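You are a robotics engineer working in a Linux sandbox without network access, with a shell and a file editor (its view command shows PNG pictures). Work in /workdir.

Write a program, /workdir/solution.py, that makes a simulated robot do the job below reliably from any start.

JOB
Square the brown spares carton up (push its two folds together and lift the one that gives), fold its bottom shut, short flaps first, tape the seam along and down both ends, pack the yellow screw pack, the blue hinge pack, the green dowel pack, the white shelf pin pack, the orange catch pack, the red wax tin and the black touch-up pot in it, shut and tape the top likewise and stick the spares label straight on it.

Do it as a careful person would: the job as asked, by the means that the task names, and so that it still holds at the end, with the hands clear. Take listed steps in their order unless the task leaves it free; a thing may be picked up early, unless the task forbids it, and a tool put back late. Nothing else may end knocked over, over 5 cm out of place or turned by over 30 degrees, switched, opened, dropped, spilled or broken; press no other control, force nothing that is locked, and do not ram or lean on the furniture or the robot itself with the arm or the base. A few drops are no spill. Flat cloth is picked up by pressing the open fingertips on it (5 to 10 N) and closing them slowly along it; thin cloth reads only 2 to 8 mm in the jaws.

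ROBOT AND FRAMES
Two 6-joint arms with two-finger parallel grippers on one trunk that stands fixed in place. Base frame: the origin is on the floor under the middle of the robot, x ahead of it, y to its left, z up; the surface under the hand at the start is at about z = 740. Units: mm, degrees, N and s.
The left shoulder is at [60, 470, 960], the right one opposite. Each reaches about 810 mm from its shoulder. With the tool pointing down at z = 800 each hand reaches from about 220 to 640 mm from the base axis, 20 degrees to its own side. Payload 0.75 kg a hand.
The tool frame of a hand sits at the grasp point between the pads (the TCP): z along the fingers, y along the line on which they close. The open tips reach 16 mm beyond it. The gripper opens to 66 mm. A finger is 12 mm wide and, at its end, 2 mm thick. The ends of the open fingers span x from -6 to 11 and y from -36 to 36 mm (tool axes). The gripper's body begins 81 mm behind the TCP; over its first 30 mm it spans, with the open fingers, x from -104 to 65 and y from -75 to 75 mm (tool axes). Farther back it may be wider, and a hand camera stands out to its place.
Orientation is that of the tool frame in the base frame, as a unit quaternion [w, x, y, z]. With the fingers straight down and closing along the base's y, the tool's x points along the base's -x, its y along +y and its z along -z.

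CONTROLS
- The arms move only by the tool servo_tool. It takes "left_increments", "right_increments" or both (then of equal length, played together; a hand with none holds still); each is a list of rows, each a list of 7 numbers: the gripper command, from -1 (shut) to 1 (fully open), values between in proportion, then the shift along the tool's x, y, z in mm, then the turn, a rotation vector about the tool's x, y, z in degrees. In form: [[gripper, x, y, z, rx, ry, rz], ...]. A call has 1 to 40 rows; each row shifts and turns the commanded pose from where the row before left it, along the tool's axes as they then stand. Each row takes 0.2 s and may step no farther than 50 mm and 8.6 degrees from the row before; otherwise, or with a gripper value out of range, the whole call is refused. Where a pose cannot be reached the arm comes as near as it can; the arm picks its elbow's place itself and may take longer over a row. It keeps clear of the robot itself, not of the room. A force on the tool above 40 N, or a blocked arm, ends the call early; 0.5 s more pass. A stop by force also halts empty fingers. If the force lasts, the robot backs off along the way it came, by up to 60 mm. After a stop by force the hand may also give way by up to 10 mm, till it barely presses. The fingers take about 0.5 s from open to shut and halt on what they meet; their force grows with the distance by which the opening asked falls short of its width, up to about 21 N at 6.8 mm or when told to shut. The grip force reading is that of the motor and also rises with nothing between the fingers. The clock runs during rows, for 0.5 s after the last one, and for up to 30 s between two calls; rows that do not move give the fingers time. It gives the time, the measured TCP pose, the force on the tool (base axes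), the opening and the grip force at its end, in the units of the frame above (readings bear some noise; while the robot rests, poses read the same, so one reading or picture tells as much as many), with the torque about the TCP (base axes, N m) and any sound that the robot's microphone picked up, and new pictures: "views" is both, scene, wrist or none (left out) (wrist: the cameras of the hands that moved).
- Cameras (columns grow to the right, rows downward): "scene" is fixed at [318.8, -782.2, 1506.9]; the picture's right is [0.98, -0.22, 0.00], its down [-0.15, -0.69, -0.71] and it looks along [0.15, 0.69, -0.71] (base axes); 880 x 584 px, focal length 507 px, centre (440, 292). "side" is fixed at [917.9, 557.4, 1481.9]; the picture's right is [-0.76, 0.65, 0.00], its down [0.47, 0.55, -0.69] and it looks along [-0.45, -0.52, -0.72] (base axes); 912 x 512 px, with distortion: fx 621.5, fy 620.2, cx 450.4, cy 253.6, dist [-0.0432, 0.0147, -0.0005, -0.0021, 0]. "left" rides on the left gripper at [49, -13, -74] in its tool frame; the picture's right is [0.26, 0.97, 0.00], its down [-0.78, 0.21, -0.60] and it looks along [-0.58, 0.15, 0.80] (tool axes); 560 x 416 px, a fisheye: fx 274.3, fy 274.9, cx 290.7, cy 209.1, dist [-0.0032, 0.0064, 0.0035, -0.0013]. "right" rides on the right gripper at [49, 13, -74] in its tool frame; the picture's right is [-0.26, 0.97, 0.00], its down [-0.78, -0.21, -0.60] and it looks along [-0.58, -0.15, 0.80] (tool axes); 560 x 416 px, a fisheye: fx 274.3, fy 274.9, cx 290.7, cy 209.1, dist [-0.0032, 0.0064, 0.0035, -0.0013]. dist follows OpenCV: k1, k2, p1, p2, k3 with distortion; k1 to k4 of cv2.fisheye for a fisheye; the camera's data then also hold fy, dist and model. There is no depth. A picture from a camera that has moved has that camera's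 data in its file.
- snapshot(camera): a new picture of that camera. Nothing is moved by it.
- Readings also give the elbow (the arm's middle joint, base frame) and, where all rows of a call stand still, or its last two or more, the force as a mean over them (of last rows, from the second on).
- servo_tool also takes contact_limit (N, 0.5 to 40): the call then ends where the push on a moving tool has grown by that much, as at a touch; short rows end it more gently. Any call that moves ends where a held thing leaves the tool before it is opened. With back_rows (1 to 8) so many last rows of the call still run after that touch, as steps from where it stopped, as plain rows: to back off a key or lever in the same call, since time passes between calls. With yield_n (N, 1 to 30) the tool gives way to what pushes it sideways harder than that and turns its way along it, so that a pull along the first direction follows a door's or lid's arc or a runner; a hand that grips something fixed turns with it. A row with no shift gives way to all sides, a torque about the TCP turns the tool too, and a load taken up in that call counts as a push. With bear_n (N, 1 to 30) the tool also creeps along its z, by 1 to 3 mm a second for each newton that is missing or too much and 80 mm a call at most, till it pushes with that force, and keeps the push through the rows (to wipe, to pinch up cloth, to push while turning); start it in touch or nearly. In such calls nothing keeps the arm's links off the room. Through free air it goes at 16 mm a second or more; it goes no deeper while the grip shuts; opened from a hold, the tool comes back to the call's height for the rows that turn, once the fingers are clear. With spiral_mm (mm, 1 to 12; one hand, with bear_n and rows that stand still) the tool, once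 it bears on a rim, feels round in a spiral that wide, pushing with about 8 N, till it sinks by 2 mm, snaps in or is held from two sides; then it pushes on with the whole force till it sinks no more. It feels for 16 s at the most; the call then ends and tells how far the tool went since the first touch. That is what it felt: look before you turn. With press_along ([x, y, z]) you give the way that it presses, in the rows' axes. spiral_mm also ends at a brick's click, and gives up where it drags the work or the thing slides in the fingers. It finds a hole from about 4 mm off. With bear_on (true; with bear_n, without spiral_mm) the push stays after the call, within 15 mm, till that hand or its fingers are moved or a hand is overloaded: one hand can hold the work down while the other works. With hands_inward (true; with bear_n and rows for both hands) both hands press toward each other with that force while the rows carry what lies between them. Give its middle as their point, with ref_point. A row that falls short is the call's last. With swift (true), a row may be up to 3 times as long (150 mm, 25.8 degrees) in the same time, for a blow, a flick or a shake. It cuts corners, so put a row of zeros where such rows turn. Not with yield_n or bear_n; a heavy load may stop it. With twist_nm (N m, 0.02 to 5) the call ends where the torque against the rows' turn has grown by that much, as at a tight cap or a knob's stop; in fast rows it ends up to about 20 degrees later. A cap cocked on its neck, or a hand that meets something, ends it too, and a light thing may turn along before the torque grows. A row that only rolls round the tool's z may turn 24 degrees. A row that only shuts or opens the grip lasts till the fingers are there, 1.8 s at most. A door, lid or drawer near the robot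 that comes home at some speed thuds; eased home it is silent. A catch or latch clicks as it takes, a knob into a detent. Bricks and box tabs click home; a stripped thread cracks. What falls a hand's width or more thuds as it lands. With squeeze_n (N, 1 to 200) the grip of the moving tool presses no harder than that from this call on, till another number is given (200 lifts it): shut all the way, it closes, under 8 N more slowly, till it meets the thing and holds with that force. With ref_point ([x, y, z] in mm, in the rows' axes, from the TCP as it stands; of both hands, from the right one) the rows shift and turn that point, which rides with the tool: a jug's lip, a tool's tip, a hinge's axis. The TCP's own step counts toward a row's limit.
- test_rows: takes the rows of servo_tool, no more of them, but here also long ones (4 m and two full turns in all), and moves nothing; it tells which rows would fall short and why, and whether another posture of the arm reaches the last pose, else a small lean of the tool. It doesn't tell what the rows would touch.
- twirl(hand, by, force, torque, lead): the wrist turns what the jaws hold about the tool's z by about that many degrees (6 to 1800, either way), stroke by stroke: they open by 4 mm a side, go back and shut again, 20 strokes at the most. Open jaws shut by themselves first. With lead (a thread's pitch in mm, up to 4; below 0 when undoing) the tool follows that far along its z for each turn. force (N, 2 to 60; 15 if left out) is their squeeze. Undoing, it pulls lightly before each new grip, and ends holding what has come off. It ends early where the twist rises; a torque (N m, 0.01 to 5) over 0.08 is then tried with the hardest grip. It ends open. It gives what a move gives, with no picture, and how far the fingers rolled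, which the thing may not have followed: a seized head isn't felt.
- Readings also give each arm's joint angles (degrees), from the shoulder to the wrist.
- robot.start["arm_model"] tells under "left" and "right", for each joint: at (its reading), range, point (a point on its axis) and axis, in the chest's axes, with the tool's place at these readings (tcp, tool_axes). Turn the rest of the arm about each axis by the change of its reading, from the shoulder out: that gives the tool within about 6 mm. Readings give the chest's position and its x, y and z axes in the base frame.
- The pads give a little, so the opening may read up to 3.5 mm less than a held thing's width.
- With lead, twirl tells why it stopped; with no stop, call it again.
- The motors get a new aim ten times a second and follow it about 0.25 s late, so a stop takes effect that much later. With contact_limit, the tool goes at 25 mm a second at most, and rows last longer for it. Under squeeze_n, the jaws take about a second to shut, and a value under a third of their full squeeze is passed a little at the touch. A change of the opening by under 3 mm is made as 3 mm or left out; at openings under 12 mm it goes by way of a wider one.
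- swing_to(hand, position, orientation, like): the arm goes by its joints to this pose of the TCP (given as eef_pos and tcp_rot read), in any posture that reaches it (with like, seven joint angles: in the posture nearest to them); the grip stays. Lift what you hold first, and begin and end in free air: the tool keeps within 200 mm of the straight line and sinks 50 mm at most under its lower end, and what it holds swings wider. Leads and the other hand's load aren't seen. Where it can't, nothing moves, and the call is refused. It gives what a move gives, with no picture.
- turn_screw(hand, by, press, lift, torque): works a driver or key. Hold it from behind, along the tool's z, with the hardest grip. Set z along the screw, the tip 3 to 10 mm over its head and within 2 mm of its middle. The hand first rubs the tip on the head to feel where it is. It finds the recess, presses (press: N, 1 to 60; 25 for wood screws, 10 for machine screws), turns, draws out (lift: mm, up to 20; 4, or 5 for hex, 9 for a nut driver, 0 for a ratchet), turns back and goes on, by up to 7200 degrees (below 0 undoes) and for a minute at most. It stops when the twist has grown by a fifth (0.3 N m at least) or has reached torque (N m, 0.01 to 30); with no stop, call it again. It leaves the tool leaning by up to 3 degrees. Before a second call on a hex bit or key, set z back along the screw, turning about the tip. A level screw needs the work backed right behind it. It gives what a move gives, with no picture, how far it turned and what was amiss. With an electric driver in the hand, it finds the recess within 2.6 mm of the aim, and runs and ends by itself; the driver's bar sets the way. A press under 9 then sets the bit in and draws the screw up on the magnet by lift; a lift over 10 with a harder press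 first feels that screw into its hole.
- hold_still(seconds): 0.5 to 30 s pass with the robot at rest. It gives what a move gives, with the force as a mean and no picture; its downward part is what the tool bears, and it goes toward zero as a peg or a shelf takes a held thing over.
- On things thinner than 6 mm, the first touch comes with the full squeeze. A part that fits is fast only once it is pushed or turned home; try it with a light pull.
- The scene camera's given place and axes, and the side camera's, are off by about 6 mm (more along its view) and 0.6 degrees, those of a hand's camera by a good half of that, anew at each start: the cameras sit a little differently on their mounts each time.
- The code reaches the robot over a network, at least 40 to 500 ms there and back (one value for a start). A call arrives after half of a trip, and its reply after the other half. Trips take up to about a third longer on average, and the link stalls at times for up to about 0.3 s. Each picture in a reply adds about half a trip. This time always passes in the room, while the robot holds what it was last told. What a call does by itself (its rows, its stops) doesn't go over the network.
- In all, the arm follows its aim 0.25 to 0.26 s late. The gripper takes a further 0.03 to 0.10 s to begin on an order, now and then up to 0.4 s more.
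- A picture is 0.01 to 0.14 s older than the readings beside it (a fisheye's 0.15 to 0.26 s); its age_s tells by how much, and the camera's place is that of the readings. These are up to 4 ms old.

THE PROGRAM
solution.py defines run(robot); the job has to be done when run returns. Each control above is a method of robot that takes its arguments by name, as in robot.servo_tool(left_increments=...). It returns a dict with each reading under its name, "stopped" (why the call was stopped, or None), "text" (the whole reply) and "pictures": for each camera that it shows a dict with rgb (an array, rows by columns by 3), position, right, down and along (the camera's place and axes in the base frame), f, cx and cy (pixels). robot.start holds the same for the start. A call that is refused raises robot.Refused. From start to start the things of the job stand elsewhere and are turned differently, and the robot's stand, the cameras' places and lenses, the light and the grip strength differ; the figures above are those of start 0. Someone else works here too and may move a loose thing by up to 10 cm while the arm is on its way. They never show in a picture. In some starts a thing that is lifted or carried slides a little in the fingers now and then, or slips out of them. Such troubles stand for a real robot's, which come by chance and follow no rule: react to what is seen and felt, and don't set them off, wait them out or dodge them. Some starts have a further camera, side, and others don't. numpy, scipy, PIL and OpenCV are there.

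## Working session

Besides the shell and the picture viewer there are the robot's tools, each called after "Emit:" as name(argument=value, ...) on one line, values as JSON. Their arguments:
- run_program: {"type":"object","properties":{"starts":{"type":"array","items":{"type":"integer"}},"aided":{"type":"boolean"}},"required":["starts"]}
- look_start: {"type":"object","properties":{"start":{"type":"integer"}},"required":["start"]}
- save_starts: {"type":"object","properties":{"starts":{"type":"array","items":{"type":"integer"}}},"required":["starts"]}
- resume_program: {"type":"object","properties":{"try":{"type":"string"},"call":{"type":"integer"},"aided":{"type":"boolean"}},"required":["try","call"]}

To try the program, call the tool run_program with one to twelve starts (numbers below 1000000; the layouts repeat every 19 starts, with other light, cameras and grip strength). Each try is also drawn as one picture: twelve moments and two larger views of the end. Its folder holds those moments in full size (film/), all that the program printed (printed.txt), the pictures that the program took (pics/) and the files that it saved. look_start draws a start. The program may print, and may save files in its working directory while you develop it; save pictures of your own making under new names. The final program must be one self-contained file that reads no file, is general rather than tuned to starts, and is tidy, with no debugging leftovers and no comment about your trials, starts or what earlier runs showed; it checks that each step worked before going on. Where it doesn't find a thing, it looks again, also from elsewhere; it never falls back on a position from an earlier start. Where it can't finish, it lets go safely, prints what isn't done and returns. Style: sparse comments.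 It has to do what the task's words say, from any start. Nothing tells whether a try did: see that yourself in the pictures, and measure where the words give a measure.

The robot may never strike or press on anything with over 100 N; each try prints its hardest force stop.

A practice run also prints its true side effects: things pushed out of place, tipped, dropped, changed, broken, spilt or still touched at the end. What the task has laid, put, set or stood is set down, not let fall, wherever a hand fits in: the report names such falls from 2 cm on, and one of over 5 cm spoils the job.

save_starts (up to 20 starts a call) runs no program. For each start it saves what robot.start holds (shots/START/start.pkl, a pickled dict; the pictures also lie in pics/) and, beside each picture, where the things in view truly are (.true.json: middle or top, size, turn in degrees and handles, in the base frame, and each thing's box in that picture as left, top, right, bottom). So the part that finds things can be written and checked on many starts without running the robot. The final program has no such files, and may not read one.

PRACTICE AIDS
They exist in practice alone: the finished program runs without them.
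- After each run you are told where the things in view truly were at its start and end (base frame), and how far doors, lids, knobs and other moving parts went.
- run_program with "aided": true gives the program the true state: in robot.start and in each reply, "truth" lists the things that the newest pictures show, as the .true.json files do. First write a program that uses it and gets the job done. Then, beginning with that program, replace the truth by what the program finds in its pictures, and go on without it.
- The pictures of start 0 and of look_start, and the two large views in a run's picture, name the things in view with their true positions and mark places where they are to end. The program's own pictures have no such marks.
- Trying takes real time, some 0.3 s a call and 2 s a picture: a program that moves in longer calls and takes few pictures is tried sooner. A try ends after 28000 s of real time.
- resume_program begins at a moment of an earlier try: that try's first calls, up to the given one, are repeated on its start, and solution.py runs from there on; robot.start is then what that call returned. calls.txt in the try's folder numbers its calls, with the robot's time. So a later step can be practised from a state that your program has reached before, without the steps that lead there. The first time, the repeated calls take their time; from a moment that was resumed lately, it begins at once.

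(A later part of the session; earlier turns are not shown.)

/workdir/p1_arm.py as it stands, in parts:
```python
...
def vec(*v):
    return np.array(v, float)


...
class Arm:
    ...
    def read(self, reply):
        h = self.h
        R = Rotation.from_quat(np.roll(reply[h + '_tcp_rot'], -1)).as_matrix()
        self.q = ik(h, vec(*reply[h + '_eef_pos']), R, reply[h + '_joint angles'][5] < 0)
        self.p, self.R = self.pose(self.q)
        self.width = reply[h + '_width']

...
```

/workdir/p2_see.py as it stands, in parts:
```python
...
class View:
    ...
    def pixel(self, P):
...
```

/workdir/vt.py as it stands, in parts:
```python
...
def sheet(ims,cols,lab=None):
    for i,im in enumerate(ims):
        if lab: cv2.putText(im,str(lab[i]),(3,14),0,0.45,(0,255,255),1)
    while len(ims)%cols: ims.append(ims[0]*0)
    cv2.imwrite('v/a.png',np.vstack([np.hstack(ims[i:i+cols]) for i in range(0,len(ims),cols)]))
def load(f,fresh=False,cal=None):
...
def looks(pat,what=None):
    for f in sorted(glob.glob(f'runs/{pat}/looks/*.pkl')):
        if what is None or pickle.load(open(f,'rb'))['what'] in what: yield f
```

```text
truly, parts that move: brown spares carton back bottom flap turns from 90 (shut) to 0 (open) degrees: 0 at the start, 0 to 90.3 on the way, 90 at the end; brown spares carton back wall turns from 90 (shut) to 0 (open) degrees: 178 at the start, 45 to 178 on the way, 90.2 at the end; brown spares carton right bottom flap turns from 90 (shut) to 0 (open) degrees: -0 at the start, -0.6 to 140.8 on the way, 89.7 at the end; brown spares carton front bottom flap turns from 90 (shut) to 0 (open) degrees: 0 at the start, -0.4 to 90.3 on the way, 90 at the end; brown spares carton left bottom flap turns from 90 (shut) to 0 (open) degrees: 0 at the start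, -0.1 to 140.8 on the way, 89.7 at the end; brown spares carton right wall turns from 90 (shut) to 0 (open) degrees: 2 at the start, 2 to 135 on the way, 89.8 at the end; brown spares carton left wall turns from 90 (shut) to 0 (open) degrees: 2 at the start, 2 to 93.4 on the way, 89.8 at the end; brown spares carton left top flap turns from 90 (shut) to 0 (open) degrees: 0 at the start, -88.3 to 135.2 on the way, 89.9 at the end
finished t=1476 cpu 117 rss 261

start 193: the program ran to its end; ended at 1502 s after 627 calls; force stops 0; side effects: none; picture: runs/079_start193/film.png
truly, at the start (base frame, mm): brown spares carton middle [455.0, 18.0, 742.0], turned -92.0 degrees; yellow screw pack middle [612.0, 329.0, 766.0], turned 90.0 degrees; brown spares carton inside top [411.0, 19.0, 828.0], turned -92.0 degrees; blue hinge pack middle [606.0, 229.0, 762.0], turned 83.0 degrees; green dowel pack middle [532.0, 334.0, 769.0], turned 81.0 degrees; white shelf pin pack middle [526.0, 234.0, 764.0], turned 92.0 degrees; orange catch pack middle [452.0, 339.0, 763.0], turned 88.0 degrees; red wax tin middle [441.0, 240.0, 761.0], turned 86.0 degrees; black touch-up pot middle [372.0, 339.0, 769.0], turned 86.0 degrees; spares label middle [447.0, -498.0, 824.0], turned -85.0 degrees; brown spares carton back bottom flap middle [355.0, -149.0, 752.0], turned to 0.0 degrees (shut 90.0, open 0.0); brown spares carton right bottom flap middle [358.0, -184.0, 745.0], turned to -0.0 degrees (shut 90.0, open 0.0); brown spares carton back wall middle [449.0, -152.0, 752.0], turned to 178.0 degrees (shut 90.0, open 0.0); brown spares carton front bottom flap middle [361.0, 21.0, 742.0], turned to 0.0 degrees (shut 90.0, open 0.0); brown spares carton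 left bottom flap middle [367.0, 56.0, 749.0], turned to 0.0 degrees (shut 90.0, open 0.0); brown spares carton left wall middle [456.0, 53.0, 749.0], turned to 2.0 degrees (shut 90.0, open 0.0)
truly, at the end (base frame, mm): brown spares carton middle [403.0, -50.0, 792.0], turned -28.0 degrees; yellow screw pack middle [345.0, -156.0, 763.0], turned 151.0 degrees; brown spares carton inside top [362.0, -127.0, 748.0], turned -28.0 degrees; blue hinge pack middle [315.0, -58.0, 760.0], turned -27.0 degrees; green dowel pack middle [379.0, -93.0, 763.0], turned 152.0 degrees; white shelf pin pack middle [280.0, -116.0, 762.0], turned -26.0 degrees; orange catch pack middle [416.0, -202.0, 761.0], turned 159.0 degrees; red wax tin middle [449.0, -134.0, 759.0], turned 150.0 degrees; black touch-up pot middle [346.0, -155.0, 800.0], turned 147.0 degrees; spares label middle [382.0, -90.0, 845.0], turned -118.0 degrees; label feeder middle [473.0, -496.0, 786.0], turned -84.0 degrees; red carton tape gun middle [440.0, -357.0, 778.0], turned 6.0 degrees; tape gun board middle [446.0, -428.0, 744.0], turned -84.0 degrees; brown spares carton back top flap middle [342.0, -165.0, 843.0], turned to 90.1 degrees (shut 90.0, open 0.0); brown spares carton back wall middle [322.0, -203.0, 792.0], turned to 90.1 degrees (shut 90.0, open 0.0); spares board middle [489.0, 288.0, 744.0], turned 87.0 degrees
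truly, parts that move: brown spares carton back bottom flap turns from 90 (shut) to 0 (open) degrees: 0 at the start, -1.9 to 90.3 on the way, 90 at the end; brown spares carton right bottom flap turns from 90 (shut) to 0 (open) degrees: -0 at the start, -0 to 140.3 on the way, 89.7 at the end; brown spares carton back wall turns from 90 (shut) to 0 (open) degrees: 178 at the start, 45 to 178 on the way, 90.1 at the end; brown spares carton front bottom flap turns from 90 (shut) to 0 (open) degrees: 0 at the start, -0.2 to 90.3 on the way, 90 at the end; brown spares carton left bottom flap turns from 90 (shut) to 0 (open) degrees: 0 at the start, -0.3 to 140.9 on the way, 89.7 at the end; brown spares carton left wall turns from 90 (shut) to 0 (open) degrees: 2 at the start, 2 to 93.2 on the way, 89.9 at the end; brown spares carton left top flap turns from 90 (shut) to 0 (open) degrees: 0 at the start, -85.9 to 135.2 on the way, 89.9 at the end; brown spares carton front top flap turns from 90 (shut) to 0 (open) degrees: 0 at the start, -88.8 to 90.3 on the way, 90.2 at the end
Trouble: the black touch-up pot seems to have moved.
  at (15, 'black ') t=997
finished t=1502 cpu 106 rss 246

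start 190: the program ran to its end; ended at 1949 s after 788 calls; force stops 0; side effects: none; picture: runs/079_start190/film.png
truly, at the start (base frame, mm): brown spares carton middle [405.0, 19.0, 742.0], turned -95.0 degrees; yellow screw pack middle [386.0, 236.0, 766.0], turned -68.0 degrees; brown spares carton inside top [361.0, 23.0, 828.0], turned -95.0 degrees; blue hinge pack middle [354.0, 331.0, 762.0], turned -75.0 degrees; green dowel pack middle [462.0, 262.0, 769.0], turned -77.0 degrees; white shelf pin pack middle [430.0, 357.0, 764.0], turned -66.0 degrees; orange catch pack middle [538.0, 287.0, 763.0], turned -70.0 degrees; red wax tin middle [511.0, 383.0, 761.0], turned -72.0 degrees; black touch-up pot middle [612.0, 317.0, 769.0], turned -72.0 degrees; spares label middle [435.0, -502.0, 824.0], turned -90.0 degrees; brown spares carton front bottom flap middle [312.0, 28.0, 742.0], turned to 0.0 degrees (shut 90.0, open 0.0); brown spares carton left bottom flap middle [319.0, 62.0, 749.0], turned to 0.0 degrees (shut 90.0, open 0.0); brown spares carton left wall middle [408.0, 54.0, 749.0], turned to 2.0 degrees (shut 90.0, open 0.0); brown spares carton back bottom flap middle [297.0, -142.0, 752.0], turned to 0.0 degrees (shut 90.0, open 0.0); brown spares carton back wall middle [390.0, -150.0, 752.0], turned to 178.0 degrees (shut 90.0, open 0.0); brown spares carton left top flap middle [498.0, 46.0, 749.0], turned to 0.0 degrees (shut 90.0, open 0.0)
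truly, at the end (base frame, mm): brown spares carton middle [397.0, -54.0, 792.0], turned -27.0 degrees; spares label middle [377.0, -94.0, 845.0], turned -117.0 degrees; label feeder middle [462.0, -502.0, 786.0], turned -90.0 degrees; red carton tape gun middle [441.0, -363.0, 778.0], turned 2.0 degrees; tape gun board middle [440.0, -432.0, 744.0], turned -90.0 degrees; brown spares carton back top flap middle [337.0, -171.0, 843.0], turned to 90.1 degrees (shut 90.0, open 0.0); brown spares carton back wall middle [318.0, -209.0, 792.0], turned to 90.1 degrees (shut 90.0, open 0.0); spares board middle [484.0, 322.0, 744.0], turned -72.0 degrees; orange work shirt middle [423.0, 630.0, 751.0], its own corners (two of the hem, then the upper outer ends) [[581.0, 675.0, 748.0], [581.0, 583.0, 750.0], [478.0, 530.0, 750.0], [478.0, 731.0, 750.0]], the middle of its top edge [606.0, 630.0, 742.0], 29% lying open; brown spares carton left top flap middle [287.0, -96.0, 839.0], turned to 90.0 degrees (shut 90.0, open 0.0); brown spares carton front top flap middle [377.0, -93.0, 843.0], turned to 90.2 degrees (shut 90.0, open 0.0)
truly, parts that move: brown spares carton front bottom flap turns from 90 (shut) to 0 (open) degrees: 0 at the start, -2.8 to 90.3 on the way, 90 at the end; brown spares carton left bottom flap turns from 90 (shut) to 0 (open) degrees: 0 at the start, 0 to 140.9 on the way, 89.7 at the end; brown spares carton left wall turns from 90 (shut) to 0 (open) degrees: 2 at the start, 2 to 92.6 on the way, 89.9 at the end; brown spares carton back bottom flap turns from 90 (shut) to 0 (open) degrees: 0 at the start, -3.8 to 90.3 on the way, 90 at the end; brown spares carton back wall turns from 90 (shut) to 0 (open) degrees: 178 at the start, 45 to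 178 on the way, 90.1 at the end; brown spares carton left top flap turns from 90 (shut) to 0 (open) degrees: 0 at the start, -87.2 to 135.2 on the way, 90 at the end; brown spares carton front top flap turns from 90 (shut) to 0 (open) degrees: 0 at the start, -93.1 to 90.3 on the way, 90.2 at the end; brown spares carton back top flap turns from 90 (shut) to 0 (open) degrees: 0 at the start, -95.5 to 90.3 on the way, 90.1 at the end
Trouble: the tape is not all there.
  at (5, 'seal') t=650
Trouble: stopped in row 6 (left hand): the held thing left the tool; the commanded pose is now the measured one.
  at (14, 'red wa') t=1352
finished t=1949 cpu 150 rss 258

start 192: the program ran to its end; ended at 1458 s after 646 calls; force stops 0; side effects: none; picture: runs/079_start192/film.png
truly, at the start (base frame, mm): brown spares carton middle [382.0, 31.0, 742.0], turned -88.0 degrees; yellow screw pack middle [328.0, 252.0, 766.0], turned -93.0 degrees; brown spares carton inside top [337.0, 29.0, 828.0], turned -88.0 degrees; blue hinge pack middle [340.0, 351.0, 762.0], turned -100.0 degrees; green dowel pack middle [407.0, 243.0, 769.0], turned -102.0 degrees; white shelf pin pack middle [419.0, 342.0, 764.0], turned -91.0 degrees; orange catch pack middle [487.0, 233.0, 763.0], turned -95.0 degrees; red wax tin middle [503.0, 332.0, 761.0], turned -97.0 degrees; black touch-up pot middle [567.0, 229.0, 769.0], turned -97.0 degrees; spares label middle [453.0, -473.0, 824.0], turned -89.0 degrees; spares board middle [453.0, 288.0, 744.0], turned -97.0 degrees; brown spares carton back bottom flap middle [294.0, -142.0, 752.0], turned to 0.0 degrees (shut 90.0, open 0.0); brown spares carton front bottom flap middle [288.0, 27.0, 742.0], turned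 to 0.0 degrees (shut 90.0, open 0.0); brown spares carton left bottom flap middle [291.0, 63.0, 749.0], turned to 0.0 degrees (shut 90.0, open 0.0); brown spares carton back wall middle [388.0, -139.0, 752.0], turned to 178.0 degrees (shut 90.0, open 0.0); brown spares carton right bottom flap middle [299.0, -177.0, 745.0], turned to -0.0 degrees (shut 90.0, open 0.0)
truly, at the end (base frame, mm): brown spares carton middle [395.0, -35.0, 792.0], turned -28.0 degrees; spares label middle [372.0, -78.0, 845.0], turned -119.0 degrees; label feeder middle [479.0, -472.0, 786.0], turned -88.0 degrees; tape gun board middle [456.0, -403.0, 744.0], turned -89.0 degrees; red carton tape gun middle [459.0, -334.0, 778.0], turned 2.0 degrees; spares board middle [453.0, 289.0, 744.0], turned -97.0 degrees; brown spares carton back top flap middle [334.0, -151.0, 843.0], turned to 90.1 degrees (shut 90.0, open 0.0); brown spares carton back wall middle [314.0, -189.0, 792.0], turned to 90.1 degrees (shut 90.0, open 0.0); brown spares carton right top flap middle [424.0, -149.0, 839.0], turned to 89.9 degrees (shut 90.0, open 0.0); orange work shirt middle [423.0, 630.0, 751.0], its own corners (two of the hem, then the upper outer ends) [[581.0, 675.0, 748.0], [581.0, 583.0, 750.0], [478.0, 530.0, 750.0], [478.0, 731.0, 750.0]], the middle of its top edge [606.0, 630.0, 742.0], 29% lying open; brown spares carton right wall middle [462.0, -169.0, 792.0], turned to 89.9 degrees (shut 90.0, open 0.0); brown spares carton left top flap middle [285.0, -76.0, 839.0], turned to 89.9 degrees (shut 90.0, open 0.0); brown spares carton front top flap middle [375.0, -73.0, 843.0], turned to 90.2 degrees (shut 90.0, open 0.0)
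truly, parts that move: brown spares carton back bottom flap turns from 90 (shut) to 0 (open) degrees: 0 at the start, -0.4 to 90.3 on the way, 90 at the end; brown spares carton front bottom flap turns from 90 (shut) to 0 (open) degrees: 0 at the start, -0.5 to 90.3 on the way, 90 at the end; brown spares carton left bottom flap turns from 90 (shut) to 0 (open) degrees: 0 at the start, -0.1 to 140.4 on the way, 89.7 at the end; brown spares carton back wall turns from 90 (shut) to 0 (open) degrees: 178 at the start, 45 to 178 on the way, 90.1 at the end; brown spares carton right bottom flap turns from 90 (shut) to 0 (open) degrees: -0 at the start, -0.2 to 140.5 on the way, 89.7 at the end; brown spares carton right wall turns from 90 (shut) to 0 (open) degrees: 2 at the start, 2 to 135 on the way, 89.9 at the end; brown spares carton left wall turns from 90 (shut) to 0 (open) degrees: 2 at the start, 2 to 93.4 on the way, 89.9 at the end; brown spares carton left top flap turns from 90 (shut) to 0 (open) degrees: 0 at the start, -88.2 to 135.3 on the way, 89.9 at the end
finished t=1458 cpu 114 rss 261

start 195: the program ran to its end; ended at 1692 s after 599 calls; force stops 0; side effects: none; picture: runs/079_start195/film.png
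truly, at the start (base frame, mm): brown spares carton middle [437.0, 70.0, 742.0], turned -101.0 degrees; yellow screw pack middle [362.0, 311.0, 766.0], turned -96.0 degrees; brown spares carton inside top [393.0, 79.0, 828.0], turned -101.0 degrees; blue hinge pack middle [379.0, 410.0, 762.0], turned -103.0 degrees; green dowel pack middle [441.0, 298.0, 769.0], turned -105.0 degrees; white shelf pin pack middle [458.0, 396.0, 764.0], turned -94.0 degrees; orange catch pack middle [520.0, 284.0, 763.0], turned -98.0 degrees; red wax tin middle [542.0, 382.0, 761.0], turned -100.0 degrees; black touch-up pot middle [600.0, 275.0, 769.0], turned -100.0 degrees; spares label middle [464.0, -508.0, 824.0], turned -86.0 degrees; brown spares carton back bottom flap middle [312.0, -78.0, 752.0], turned to 0.0 degrees (shut 90.0, open 0.0); brown spares carton back wall middle [404.0, -96.0, 752.0], turned to 178.0 degrees (shut 90.0, open 0.0); brown spares carton front bottom flap middle [345.0, 89.0, 742.0], turned to 0.0 degrees (shut 90.0, open 0.0); spares board middle [489.0, 340.0, 744.0], turned -100.0 degrees; brown spares carton left bottom flap middle [355.0, 122.0, 749.0], turned to 0.0 degrees (shut 90.0, open 0.0); brown spares carton left wall middle [444.0, 105.0, 749.0], turned to 2.0 degrees (shut 90.0, open 0.0)
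truly, at the end (base frame, mm): brown spares carton middle [397.0, -54.0, 792.0], turned -28.0 degrees; yellow screw pack middle [341.0, -162.0, 763.0], turned -26.0 degrees; brown spares carton inside top [357.0, -131.0, 748.0], turned -28.0 degrees; blue hinge pack middle [310.0, -65.0, 760.0], turned 155.0 degrees; green dowel pack middle [374.0, -99.0, 763.0], turned -27.0 degrees; white shelf pin pack middle [273.0, -123.0, 762.0], turned 154.0 degrees; orange catch pack middle [408.0, -206.0, 761.0], turned -19.0 degrees; red wax tin middle [437.0, -135.0, 759.0], turned -36.0 degrees; spares label middle [377.0, -93.0, 845.0], turned -118.0 degrees; label feeder middle [490.0, -507.0, 786.0], turned -86.0 degrees; red carton tape gun middle [465.0, -373.0, 778.0], turned 5.0 degrees; brown spares carton back top flap middle [337.0, -170.0, 843.0], turned to 90.1 degrees (shut 90.0, open 0.0); brown spares carton back wall middle [317.0, -208.0, 792.0], turned to 90.2 degrees (shut 90.0, open 0.0); tape gun board middle [464.0, -438.0, 744.0], turned -86.0 degrees; spares board middle [489.0, 340.0, 744.0], turned -100.0 degrees; brown spares carton right top flap middle [427.0, -167.0, 839.0], turned to 89.9 degrees (shut 90.0, open 0.0)
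truly, parts that move: brown spares carton back bottom flap turns from 90 (shut) to 0 (open) degrees: 0 at the start, -0.6 to 90.3 on the way, 90 at the end; brown spares carton back wall turns from 90 (shut) to 0 (open) degrees: 178 at the start, 45 to 178 on the way, 90.2 at the end; brown spares carton front bottom flap turns from 90 (shut) to 0 (open) degrees: 0 at the start, -0.7 to 90.3 on the way, 90 at the end; brown spares carton left bottom flap turns from 90 (shut) to 0 (open) degrees: 0 at the start, 0 to 140.6 on the way, 89.7 at the end; brown spares carton left wall turns from 90 (shut) to 0 (open) degrees: 2 at the start, 2 to 93.6 on the way, 89.8 at the end; brown spares carton left top flap turns from 90 (shut) to 0 (open) degrees: 0 at the start, -85.7 to 135.2 on the way, 89.9 at the end; brown spares carton front top flap turns from 90 (shut) to 0 (open) degrees: 0 at the start, -89.1 to 90.3 on the way, 90.2 at the end; brown spares carton back top flap turns from 90 (shut) to 0 (open) degrees: 0 at the start, -94.3 to 90.3 on the way, 90.1 at the end
finished t=1692 cpu 105 rss 246

start 196: the program ran to its end; ended at 1570 s after 697 calls; force stops 0; side effects: none; picture: runs/079_start196/film.png
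truly, at the start (base frame, mm): brown spares carton middle [445.0, 27.0, 742.0], turned -110.0 degrees; yellow screw pack middle [334.0, 265.0, 766.0], turned -87.0 degrees; brown spares carton inside top [403.0, 42.0, 828.0], turned -110.0 degrees; blue hinge pack middle [336.0, 365.0, 762.0], turned -94.0 degrees; green dowel pack middle [414.0, 263.0, 769.0], turned -96.0 degrees; white shelf pin pack middle [416.0, 363.0, 764.0], turned -85.0 degrees; orange catch pack middle [494.0, 261.0, 763.0], turned -89.0 degrees; red wax tin middle [501.0, 361.0, 761.0], turned -91.0 degrees; black touch-up pot middle [574.0, 264.0, 769.0], turned -91.0 degrees; spares label middle [465.0, -494.0, 824.0], turned -93.0 degrees; spares board middle [455.0, 312.0, 744.0], turned -91.0 degrees; brown spares carton back bottom flap middle [299.0, -101.0, 752.0], turned to 0.0 degrees (shut 90.0, open 0.0); brown spares carton right bottom flap middle [290.0, -136.0, 745.0], turned to -0.0 degrees (shut 90.0, open 0.0); brown spares carton front bottom flap middle [356.0, 59.0, 742.0], turned to 0.0 degrees (shut 90.0, open 0.0); brown spares carton back wall middle [387.0, -133.0, 752.0], turned to 178.0 degrees (shut 90.0, open 0.0); brown spares carton left bottom flap middle [372.0, 90.0, 749.0], turned to 0.0 degrees (shut 90.0, open 0.0)
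truly, at the end (base frame, mm): brown spares carton middle [409.0, -54.0, 792.0], turned -30.0 degrees; spares label middle [385.0, -95.0, 845.0], turned -121.0 degrees; label feeder middle [491.0, -495.0, 786.0], turned -93.0 degrees; brown spares carton back top flap middle [344.0, -167.0, 843.0], turned to 90.1 degrees (shut 90.0, open 0.0); spares board middle [455.0, 312.0, 744.0], turned -91.0 degrees; brown spares carton back wall middle [323.0, -205.0, 792.0], turned to 90.1 degrees (shut 90.0, open 0.0); red carton tape gun middle [483.0, -356.0, 778.0], turned -3.0 degrees; tape gun board middle [474.0, -424.0, 744.0], turned -93.0 degrees; brown spares carton right top flap middle [434.0, -168.0, 839.0], turned to 89.9 degrees (shut 90.0, open 0.0); orange work shirt middle [423.0, 630.0, 751.0], its own corners (two of the hem, then the upper outer ends) [[580.0, 676.0, 748.0], [580.0, 584.0, 750.0], [478.0, 530.0, 750.0], [478.0, 731.0, 750.0]], the middle of its top edge [606.0, 630.0, 742.0], 29% lying open; brown spares carton right wall middle [472.0, -190.0, 792.0], turned to 89.9 degrees (shut 90.0, open 0.0); brown spares carton left top flap middle [298.0, -90.0, 839.0], turned to 89.9 degrees (shut 90.0, open 0.0); brown spares carton front top flap middle [387.0, -91.0, 843.0], turned to 90.2 degrees (shut 90.0, open 0.0)
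truly, parts that move: brown spares carton back bottom flap turns from 90 (shut) to 0 (open) degrees: 0 at the start, -1.2 to 90.3 on the way, 90 at the end; brown spares carton right bottom flap turns from 90 (shut) to 0 (open) degrees: -0 at the start, -0.1 to 140 on the way, 89.7 at the end; brown spares carton front bottom flap turns from 90 (shut) to 0 (open) degrees: 0 at the start, -0.4 to 90.3 on the way, 90 at the end; brown spares carton back wall turns from 90 (shut) to 0 (open) degrees: 178 at the start, 46.2 to 178 on the way, 90.1 at the end; brown spares carton left bottom flap turns from 90 (shut) to 0 (open) degrees: 0 at the start, -1.1 to 140.3 on the way, 89.7 at the end; brown spares carton right wall turns from 90 (shut) to 0 (open) degrees: 2 at the start, 2 to 133.8 on the way, 89.9 at the end; brown spares carton left wall turns from 90 (shut) to 0 (open) degrees: 2 at the start, 2 to 92.1 on the way, 89.9 at the end; brown spares carton left top flap turns from 90 (shut) to 0 (open) degrees: 0 at the start, -86.5 to 135.2 on the way, 89.9 at the end
Trouble: the fold did not give.
  at (1, 'square') t=194
finished t=1570 cpu 127 rss 260

start 197: the program ran to its end; ended at 1473 s after 605 calls; force stops 0; side effects: none; picture: runs/079_start197/film.png
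truly, at the start (base frame, mm): brown spares carton middle [485.0, 38.0, 742.0], turned -90.0 degrees; yellow screw pack middle [390.0, 250.0, 766.0], turned -86.0 degrees; brown spares carton inside top [440.0, 38.0, 828.0], turned -90.0 degrees; blue hinge pack middle [390.0, 350.0, 762.0], turned -93.0 degrees; green dowel pack middle [470.0, 250.0, 769.0], turned -95.0 degrees; white shelf pin pack middle [470.0, 350.0, 764.0], turned -84.0 degrees; orange catch pack middle [550.0, 250.0, 763.0], turned -88.0 degrees; red wax tin middle [555.0, 350.0, 761.0], turned -90.0 degrees; black touch-up pot middle [630.0, 255.0, 769.0], turned -90.0 degrees; spares label middle [560.0, -481.0, 824.0], turned -88.0 degrees; brown spares carton back bottom flap middle [391.0, -132.0, 752.0], turned to 0.0 degrees (shut 90.0, open 0.0); brown spares carton front bottom flap middle [391.0, 38.0, 742.0], turned to 0.0 degrees (shut 90.0, open 0.0); brown spares carton left bottom flap middle [395.0, 73.0, 749.0], turned to 0.0 degrees (shut 90.0, open 0.0); brown spares carton right bottom flap middle [395.0, -167.0, 745.0], turned to -0.0 degrees (shut 90.0, open 0.0); brown spares carton back wall middle [485.0, -132.0, 752.0], turned to 178.0 degrees (shut 90.0, open 0.0); brown spares carton left wall middle [484.0, 73.0, 749.0], turned to 2.0 degrees (shut 90.0, open 0.0)
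truly, at the end (base frame, mm): brown spares carton middle [435.0, -48.0, 792.0], turned -33.0 degrees; yellow screw pack middle [367.0, -154.0, 763.0], turned -32.0 degrees; brown spares carton inside top [388.0, -121.0, 748.0], turned -33.0 degrees; blue hinge pack middle [344.0, -54.0, 760.0], turned 150.0 degrees; green dowel pack middle [404.0, -95.0, 763.0], turned -32.0 degrees; orange catch pack middle [433.0, -198.0, 761.0], turned -22.0 degrees; red wax tin middle [476.0, -139.0, 759.0], turned -31.0 degrees; black touch-up pot middle [374.0, -147.0, 800.0], turned -35.0 degrees; spares label middle [410.0, -89.0, 845.0], turned -123.0 degrees; brown spares carton back top flap middle [364.0, -158.0, 843.0], turned to 90.1 degrees (shut 90.0, open 0.0); brown spares carton back wall middle [341.0, -194.0, 792.0], turned to 90.1 degrees (shut 90.0, open 0.0); spares board middle [510.0, 300.0, 744.0], turned -90.0 degrees; brown spares carton right top flap middle [454.0, -163.0, 839.0], turned to 90.0 degrees (shut 90.0, open 0.0); label feeder middle [587.0, -480.0, 786.0], turned -88.0 degrees; orange work shirt middle [473.0, 630.0, 751.0], its own corners (two of the hem, then the upper outer ends) [[631.0, 675.0, 748.0], [631.0, 583.0, 750.0], [528.0, 530.0, 750.0], [528.0, 731.0, 750.0]], the middle of its top edge [656.0, 630.0, 742.0], 29% lying open; tape gun board middle [563.0, -410.0, 744.0], turned -88.0 degrees
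truly, parts that move: brown spares carton back bottom flap turns from 90 (shut) to 0 (open) degrees: 0 at the start, -0.5 to 90.3 on the way, 90 at the end; brown spares carton front bottom flap turns from 90 (shut) to 0 (open) degrees: 0 at the start, -0.3 to 90.3 on the way, 90 at the end; brown spares carton left bottom flap turns from 90 (shut) to 0 (open) degrees: 0 at the start, -1.9 to 140.5 on the way, 89.7 at the end; brown spares carton right bottom flap turns from 90 (shut) to 0 (open) degrees: -0 at the start, -1.4 to 140.6 on the way, 89.7 at the end; brown spares carton back wall turns from 90 (shut) to 0 (open) degrees: 178 at the start, 45 to 178 on the way, 90.1 at the end; brown spares carton left wall turns from 90 (shut) to 0 (open) degrees: 2 at the start, 2 to 93.5 on the way, 89.9 at the end; brown spares carton left top flap turns from 90 (shut) to 0 (open) degrees: 0 at the start, -88.4 to 135.2 on the way, 90 at the end; brown spares carton front top flap turns from 90 (shut) to 0 (open) degrees: 0 at the start, -93.8 to 90.3 on the way, 90.2 at the end
finished t=1473 cpu 107 rss 244

start 203: the program ran to its end; ended at 1460 s after 597 calls; force stops 0; side effects: none; picture: runs/079_start203/film.png
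truly, at the start (base frame, mm): brown spares carton middle [430.0, 26.0, 742.0], turned -98.0 degrees; yellow screw pack middle [328.0, 327.0, 766.0], turned -109.0 degrees; brown spares carton inside top [386.0, 33.0, 828.0], turned -98.0 degrees; blue hinge pack middle [367.0, 419.0, 762.0], turned -116.0 degrees; green dowel pack middle [402.0, 295.0, 769.0], turned -118.0 degrees; white shelf pin pack middle [441.0, 387.0, 764.0], turned -107.0 degrees; orange catch pack middle [475.0, 264.0, 763.0], turned -111.0 degrees; red wax tin middle [519.0, 354.0, 761.0], turned -113.0 degrees; black touch-up pot middle [551.0, 238.0, 769.0], turned -113.0 degrees; spares label middle [500.0, -492.0, 824.0], turned -85.0 degrees; brown spares carton back bottom flap middle [313.0, -128.0, 752.0], turned to 0.0 degrees (shut 90.0, open 0.0); spares board middle [458.0, 326.0, 744.0], turned -113.0 degrees; brown spares carton front bottom flap middle [337.0, 40.0, 742.0], turned to 0.0 degrees (shut 90.0, open 0.0); brown spares carton back wall middle [406.0, -142.0, 752.0], turned to 178.0 degrees (shut 90.0, open 0.0); brown spares carton left bottom flap middle [346.0, 74.0, 749.0], turned to 0.0 degrees (shut 90.0, open 0.0); brown spares carton left wall middle [435.0, 61.0, 749.0], turned to 2.0 degrees (shut 90.0, open 0.0)
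truly, at the end (base frame, mm): brown spares carton middle [404.0, -57.0, 792.0], turned -29.0 degrees; yellow screw pack middle [346.0, -164.0, 763.0], turned -29.0 degrees; blue hinge pack middle [318.0, -67.0, 760.0], turned 154.0 degrees; green dowel pack middle [386.0, -96.0, 765.0], turned -23.0 degrees; white shelf pin pack middle [281.0, -122.0, 762.0], turned 153.0 degrees; orange catch pack middle [415.0, -213.0, 761.0], turned -17.0 degrees; red wax tin middle [450.0, -145.0, 759.0], turned -48.0 degrees; black touch-up pot middle [344.0, -157.0, 800.0], turned -53.0 degrees; spares label middle [383.0, -98.0, 845.0], turned -119.0 degrees; spares board middle [458.0, 327.0, 744.0], turned -113.0 degrees; brown spares carton back top flap middle [341.0, -172.0, 843.0], turned to 90.1 degrees (shut 90.0, open 0.0); brown spares carton back wall middle [321.0, -210.0, 792.0], turned to 90.1 degrees (shut 90.0, open 0.0); label feeder middle [526.0, -490.0, 786.0], turned -85.0 degrees; red carton tape gun middle [497.0, -356.0, 778.0], turned 6.0 degrees; brown spares carton right top flap middle [431.0, -171.0, 839.0], turned to 89.9 degrees (shut 90.0, open 0.0); tape gun board middle [499.0, -422.0, 744.0], turned -85.0 degrees
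truly, parts that move: brown spares carton back bottom flap turns from 90 (shut) to 0 (open) degrees: 0 at the start, -1 to 90.3 on the way, 90 at the end; brown spares carton front bottom flap turns from 90 (shut) to 0 (open) degrees: 0 at the start, -0.4 to 90.3 on the way, 90 at the end; brown spares carton back wall turns from 90 (shut) to 0 (open) degrees: 178 at the start, 45 to 178 on the way, 90.1 at the end; brown spares carton left bottom flap turns from 90 (shut) to 0 (open) degrees: 0 at the start, 0 to 140.7 on the way, 89.7 at the end; brown spares carton left wall turns from 90 (shut) to 0 (open) degrees: 2 at the start, 2 to 93.4 on the way, 89.9 at the end; brown spares carton right wall turns from 90 (shut) to 0 (open) degrees: 2 at the start, 2 to 135 on the way, 89.9 at the end; brown spares carton left top flap turns from 90 (shut) to 0 (open) degrees: 0 at the start, -87.7 to 135.2 on the way, 89.9 at the end; brown spares carton front top flap turns from 90 (shut) to 0 (open) degrees: 0 at the start, -89.9 to 90.3 on the way, 90.2 at the end
finished t=1460 cpu 101 rss 245

start 204: the program ran to its end; ended at 1573 s after 642 calls; force stops 0; side effects: none; picture: runs/079_start204/film.png
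truly, at the start (base frame, mm): brown spares carton middle [401.0, 42.0, 742.0], turned -78.0 degrees; yellow screw pack middle [306.0, 320.0, 766.0], turned -92.0 degrees; brown spares carton inside top [357.0, 33.0, 828.0], turned -78.0 degrees; blue hinge pack middle [316.0, 419.0, 762.0], turned -99.0 degrees; green dowel pack middle [385.0, 312.0, 769.0], turned -101.0 degrees; white shelf pin pack middle [395.0, 412.0, 764.0], turned -90.0 degrees; orange catch pack middle [465.0, 304.0, 763.0], turned -94.0 degrees; red wax tin middle [480.0, 403.0, 761.0], turned -96.0 degrees; black touch-up pot middle [545.0, 301.0, 769.0], turned -96.0 degrees; spares label middle [420.0, -474.0, 824.0], turned -82.0 degrees; brown spares carton front bottom flap middle [309.0, 23.0, 742.0], turned to 0.0 degrees (shut 90.0, open 0.0); brown spares carton left bottom flap middle [306.0, 58.0, 749.0], turned to 0.0 degrees (shut 90.0, open 0.0); brown spares carton left wall middle [394.0, 76.0, 749.0], turned to 2.0 degrees (shut 90.0, open 0.0); brown spares carton back bottom flap middle [343.0, -144.0, 752.0], turned to 0.0 degrees (shut 90.0, open 0.0); brown spares carton back wall middle [435.0, -125.0, 752.0], turned to 178.0 degrees (shut 90.0, open 0.0); brown spares carton left top flap middle [482.0, 94.0, 749.0], turned to 0.0 degrees (shut 90.0, open 0.0)
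truly, at the end (base frame, mm): brown spares carton middle [397.0, -33.0, 792.0], turned -28.0 degrees; spares label middle [378.0, -74.0, 845.0], turned -118.0 degrees; label feeder middle [446.0, -470.0, 786.0], turned -82.0 degrees; red carton tape gun middle [408.0, -335.0, 778.0], turned 9.0 degrees; spares board middle [430.0, 358.0, 744.0], turned -96.0 degrees; tape gun board middle [415.0, -404.0, 744.0], turned -82.0 degrees; brown spares carton back top flap middle [336.0, -148.0, 843.0], turned to 90.1 degrees (shut 90.0, open 0.0); brown spares carton back wall middle [315.0, -186.0, 792.0], turned to 90.1 degrees (shut 90.0, open 0.0); brown spares carton right top flap middle [426.0, -147.0, 839.0], turned to 90.0 degrees (shut 90.0, open 0.0); orange work shirt middle [373.0, 630.0, 751.0], its own corners (two of the hem, then the upper outer ends) [[531.0, 675.0, 748.0], [531.0, 583.0, 750.0], [428.0, 530.0, 750.0], [428.0, 731.0, 750.0]], the middle of its top edge [556.0, 630.0, 742.0], 29% lying open; brown spares carton right wall middle [464.0, -167.0, 792.0], turned to 89.9 degrees (shut 90.0, open 0.0); brown spares carton left top flap middle [287.0, -72.0, 839.0], turned to 90.0 degrees (shut 90.0, open 0.0); brown spares carton front top flap middle [377.0, -71.0, 843.0], turned to 90.2 degrees (shut 90.0, open 0.0)
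truly, parts that move: brown spares carton front bottom flap turns from 90 (shut) to 0 (open) degrees: 0 at the start, -0.5 to 90.3 on the way, 90 at the end; brown spares carton left bottom flap turns from 90 (shut) to 0 (open) degrees: 0 at the start, -0.5 to 140.8 on the way, 89.7 at the end; brown spares carton left wall turns from 90 (shut) to 0 (open) degrees: 2 at the start, 2 to 92.1 on the way, 89.9 at the end; brown spares carton back bottom flap turns from 90 (shut) to 0 (open) degrees: 0 at the start, -0.7 to 90.3 on the way, 90 at the end; brown spares carton back wall turns from 90 (shut) to 0 (open) degrees: 178 at the start, 47.4 to 178 on the way, 90.1 at the end; brown spares carton left top flap turns from 90 (shut) to 0 (open) degrees: 0 at the start, -86.4 to 135.3 on the way, 90 at the end; brown spares carton front top flap turns from 90 (shut) to 0 (open) degrees: 0 at the start, -87.3 to 90.3 on the way, 90.2 at the end; brown spares carton back top flap turns from 90 (shut) to 0 (open) degrees: 0 at the start, -89.6 to 90.3 on the way, 90.1 at the end
finished t=1573 cpu 119 rss 259

start 202: the program ran to its end; ended at 1667 s after 637 calls; force stops 0; side effects: none; picture: runs/079_start202/film.png
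truly, at the start (base frame, mm): brown spares carton middle [458.0, 62.0, 742.0], turned -92.0 degrees; yellow screw pack middle [340.0, 250.0, 766.0], turned -86.0 degrees; brown spares carton inside top [414.0, 64.0, 828.0], turned -92.0 degrees; blue hinge pack middle [340.0, 350.0, 762.0], turned -93.0 degrees; green dowel pack middle [420.0, 250.0, 769.0], turned -95.0 degrees; white shelf pin pack middle [420.0, 350.0, 764.0], turned -84.0 degrees; orange catch pack middle [500.0, 250.0, 763.0], turned -88.0 degrees; red wax tin middle [505.0, 350.0, 761.0], turned -90.0 degrees; black touch-up pot middle [580.0, 255.0, 769.0], turned -90.0 degrees; spares label middle [530.0, -507.0, 824.0], turned -81.0 degrees; brown spares carton back bottom flap middle [358.0, -104.0, 752.0], turned to 0.0 degrees (shut 90.0, open 0.0); brown spares carton back wall middle [452.0, -107.0, 752.0], turned to 178.0 degrees (shut 90.0, open 0.0); brown spares carton front bottom flap middle [364.0, 66.0, 742.0], turned to 0.0 degrees (shut 90.0, open 0.0); brown spares carton left bottom flap middle [370.0, 101.0, 749.0], turned to 0.0 degrees (shut 90.0, open 0.0); spares board middle [460.0, 300.0, 744.0], turned -90.0 degrees; brown spares carton back top flap middle [546.0, -111.0, 752.0], turned to 0.0 degrees (shut 90.0, open 0.0)
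truly, at the end (base frame, mm): brown spares carton middle [400.0, -50.0, 792.0], turned -27.0 degrees; spares label middle [380.0, -89.0, 845.0], turned -116.0 degrees; brown spares carton back top flap middle [340.0, -166.0, 843.0], turned to 90.1 degrees (shut 90.0, open 0.0); brown spares carton back wall middle [321.0, -205.0, 792.0], turned to 90.1 degrees (shut 90.0, open 0.0); spares board middle [460.0, 300.0, 744.0], turned -90.0 degrees; brown spares carton right top flap middle [430.0, -163.0, 839.0], turned to 89.9 degrees (shut 90.0, open 0.0); red carton tape gun middle [521.0, -374.0, 778.0], turned 11.0 degrees; label feeder middle [556.0, -503.0, 786.0], turned -81.0 degrees; tape gun board middle [524.0, -437.0, 744.0], turned -81.0 degrees; orange work shirt middle [423.0, 630.0, 751.0], its own corners (two of the hem, then the upper outer ends) [[581.0, 675.0, 748.0], [581.0, 583.0, 750.0], [478.0, 530.0, 750.0], [478.0, 731.0, 750.0]], the middle of its top edge [606.0, 630.0, 742.0], 29% lying open; brown spares carton right wall middle [469.0, -183.0, 792.0], turned to 89.9 degrees (shut 90.0, open 0.0); brown spares carton left top flap middle [290.0, -91.0, 839.0], turned to 89.9 degrees (shut 90.0, open 0.0); brown spares carton front top flap middle [380.0, -89.0, 843.0], turned to 90.2 degrees (shut 90.0, open 0.0)
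truly, parts that move: brown spares carton back bottom flap turns from 90 (shut) to 0 (open) degrees: 0 at the start, -0.8 to 90.3 on the way, 90 at the end; brown spares carton back wall turns from 90 (shut) to 0 (open) degrees: 178 at the start, 45 to 178 on the way, 90.1 at the end; brown spares carton front bottom flap turns from 90 (shut) to 0 (open) degrees: 0 at the start, -4.1 to 90.3 on the way, 90 at the end; brown spares carton left bottom flap turns from 90 (shut) to 0 (open) degrees: 0 at the start, -0.2 to 140.6 on the way, 89.7 at the end; brown spares carton back top flap turns from 90 (shut) to 0 (open) degrees: 0 at the start, -94.4 to 90.3 on the way, 90.1 at the end; brown spares carton left wall turns from 90 (shut) to 0 (open) degrees: 2 at the start, 2 to 93.3 on the way, 89.9 at the end; brown spares carton left top flap turns from 90 (shut) to 0 (open) degrees: 0 at the start, -87 to 135.2 on the way, 89.9 at the end; brown spares carton front top flap turns from 90 (shut) to 0 (open) degrees: 0 at the start, -92.1 to 90.3 on the way, 90.2 at the end
finished t=1666 cpu 121 rss 257
```

```bash
cd /workdir && export OMP_NUM_THREADS=1 && cat t40.py | head -30; timeout 500 python t40.py '079_*' 2>&1 | cut -c1-200 | tail -30; sed -n '/MARK 4/,/MARK 5/p' runs/079_start190/notes.txt | cut -c1-220; grep -h " cal " runs/079_*/notes.txt | sed 's/\[[^]]*\] \[[^]]*\] \[[^]]*\]//'
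```

```text
"tail lengths"
exec(open('vt.py').read())
out={}
for f in looks(sys.argv[1],['taped']):
    bot,views,d=load(f); C=Carton(d['guess'],*d['carton']); solids=C.shape(np.r_[C.pose,[90]*5]).solids; r=[]
    for s in (-1,1):
        zs=np.arange(5,76,2); P=np.array([[C.at(125*s,b,-z) for b in (-42,-11,11,42)] for z in zs]); c=np.full(len(P),-1.)
        for v in views:
            t=v.sample(v.tones,v.pixel(P))*(.5,1,1); st=np.linalg.norm(t[:,1:3]-t[:,::3],axis=-1).min(1); c=np.where(v.shows(P,solids).all(1),np.maximum(c,st),c)
        bad=np.flatnonzero(c<0.5*np.median(c[2:8])); r.append(int(zs[bad[0]])*(1 if c[bad[0]]>=0 else -1) if len(bad) else 99)
        if np.median(c[2:8])<0.1: r[-1]=0
    out.setdefault(C.end,[]).append('%s:%d/%d'%(f.split('/')[1][9:],*r))
for k,v in out.items(): print(k,*v)
bottom 190:57/0 190:57/0 190:57/55 192:51/55 193:53/53 195:55/57 196:55/53 197:57/51 198:51/55 200:53/57 202:57/55 203:55/55 204:53/55 208:55/55
top 190:99/99 192:99/99 193:99/99 195:99/99 196:99/99 197:99/99 198:99/99 200:99/99 202:99/99 203:99/99 204:99/99 208:99/99
 394 MARK 4 to_taping
 396 confirm carton 150 151 1
 448 carton 360 -140 -29 93 90 90 88 88 | e -4 2 -1 5 0 5 -2 -2 | 0.60
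 460 tape gun 347 -386 2 | e 2 -1 0 | 0.66
 469 confirm tape gun -40 -38 2
 497 grip [-11.6   6.3] 41.5 [-14.    8.4  43.4  -0.2] 21.8
 514 grip [-14.8   8. ] 42.2 [-15.3   8.3  42.6   0.8] 21.8 r
 545 grip [-14.2   7.5] 41.6 [-16.6   8.6  42.6  -1.5] 21.8 rsrrrrrrr
 643 carton 360 -142 -28 93 90 90 87 85 | e 2 0 0 1 0 0 -4 -5 | 0.46 rrs
 650 taped False n6:63 64 n4:65 65 n6:1 1
 650 TROUBLE (5, 'seal') Stuck('the tape is not all there') [('seal', 'check(taped(bot, self.see(C.but(short=90, long=90)), tail), ')] miss [-3.  -0.7  0.7] [-1.1 -1.2  3.2]
 665 carton 360 -142 -28 93 90 90 77 74 | e 2 0 0 1 0 0 -13 -16 | 0.48
 677 carton 360 -143 -28 93 90 90 87 85 | e 2 -1 0 1 0 0 -3 -5 | 0.46
 684 taped False n6:64 65 n4:63 64 n6:1 1
 689 confirm carton 148 151 1
 731 carton 359 -143 -28 93 90 90 87 87 | e 2 -1 0 1 0 0 -3 -4 | 0.50
 742 tape gun 359 -385 2 | e 53 -276 -147 | 0.69
 751 confirm tape gun -34 -34 2
 779 grip [-11.7  -7.7] 37.7 [-13.3  -9.9  36.3  -0. ] 21.8
 795 grip [-12.7  -5.2] 32.9 [-15.6 -10.4  31.8   0.9] 21.8 rr
 826 grip [-12.7  -5.6] 33.8 [-16.5  -9.2  33.9  -0.8] 21.8 rrrrrrrrr
 905 carton 360 -142 -28 93 90 90 88 78 | e 1 -1 0 1 0 0 -2 -13 | 0.49 rs
 913 taped True n6:63 64 n4:66 66 n6:35 35 n4:32 32 n24:12 40
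 915 MARK 5 seal
 127 cal  ['scene', 'side'] like 0.75 cpu 9
 116 cal  ['scene', 'side'] like 0.80 cpu 9
 116 cal  ['scene'] like 0.77 cpu 8
 136 cal  ['scene'] like 0.69 cpu 8
 117 cal  ['scene', 'side'] like 0.82 cpu 9
 118 cal  ['scene'] like 0.78 cpu 8
 124 cal  ['scene', 'side'] like 0.76 cpu 9
 116 cal  ['scene', 'side'] like 0.72 cpu 9
 131 cal  ['scene', 'side'] like 0.82 cpu 8
 117 cal  ['scene'] like 0.78 cpu 8
 123 cal  ['scene', 'side'] like 0.79 cpu 9
 136 cal  ['scene', 'side'] like 0.80 cpu 9
```

View /workdir/runs/079_start190/film.png

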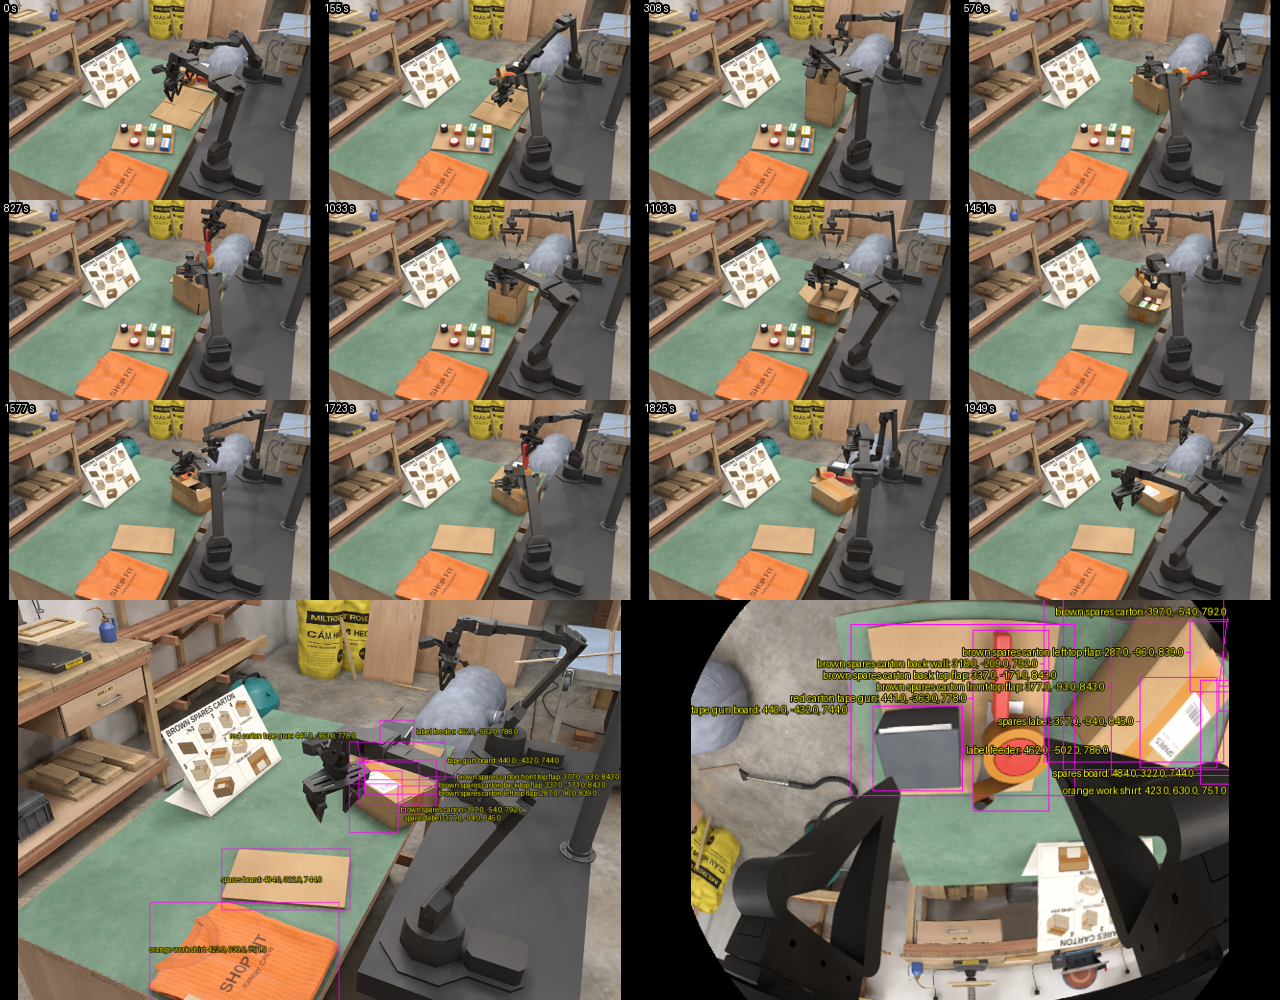

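```bash
cd /workdir && export OMP_NUM_THREADS=1 && cat > t54.py <<'E'
exec(open('vt.py').read())
ims=[];lab=[]
for r in sorted(glob.glob('runs/'+sys.argv[1])):
    f=list(looks(r[5:],['label']))[-1]; bot,views,d=load(f); v=views[0]
    u=v.pixel(vec(*d['x'][:2],d['x'][3])); s=1.35
    ims.append(cv2.warpAffine(v.rgb[...,::-1].copy(),np.array([[s,0,160-s*u[0]],[0,s,135-s*u[1]]]),(320,270),flags=cv2.INTER_CUBIC)); lab.append(r[9:])
sheet(ims,4,lab)
E
python t54.py '079_*'
```

```text
(no output)
```

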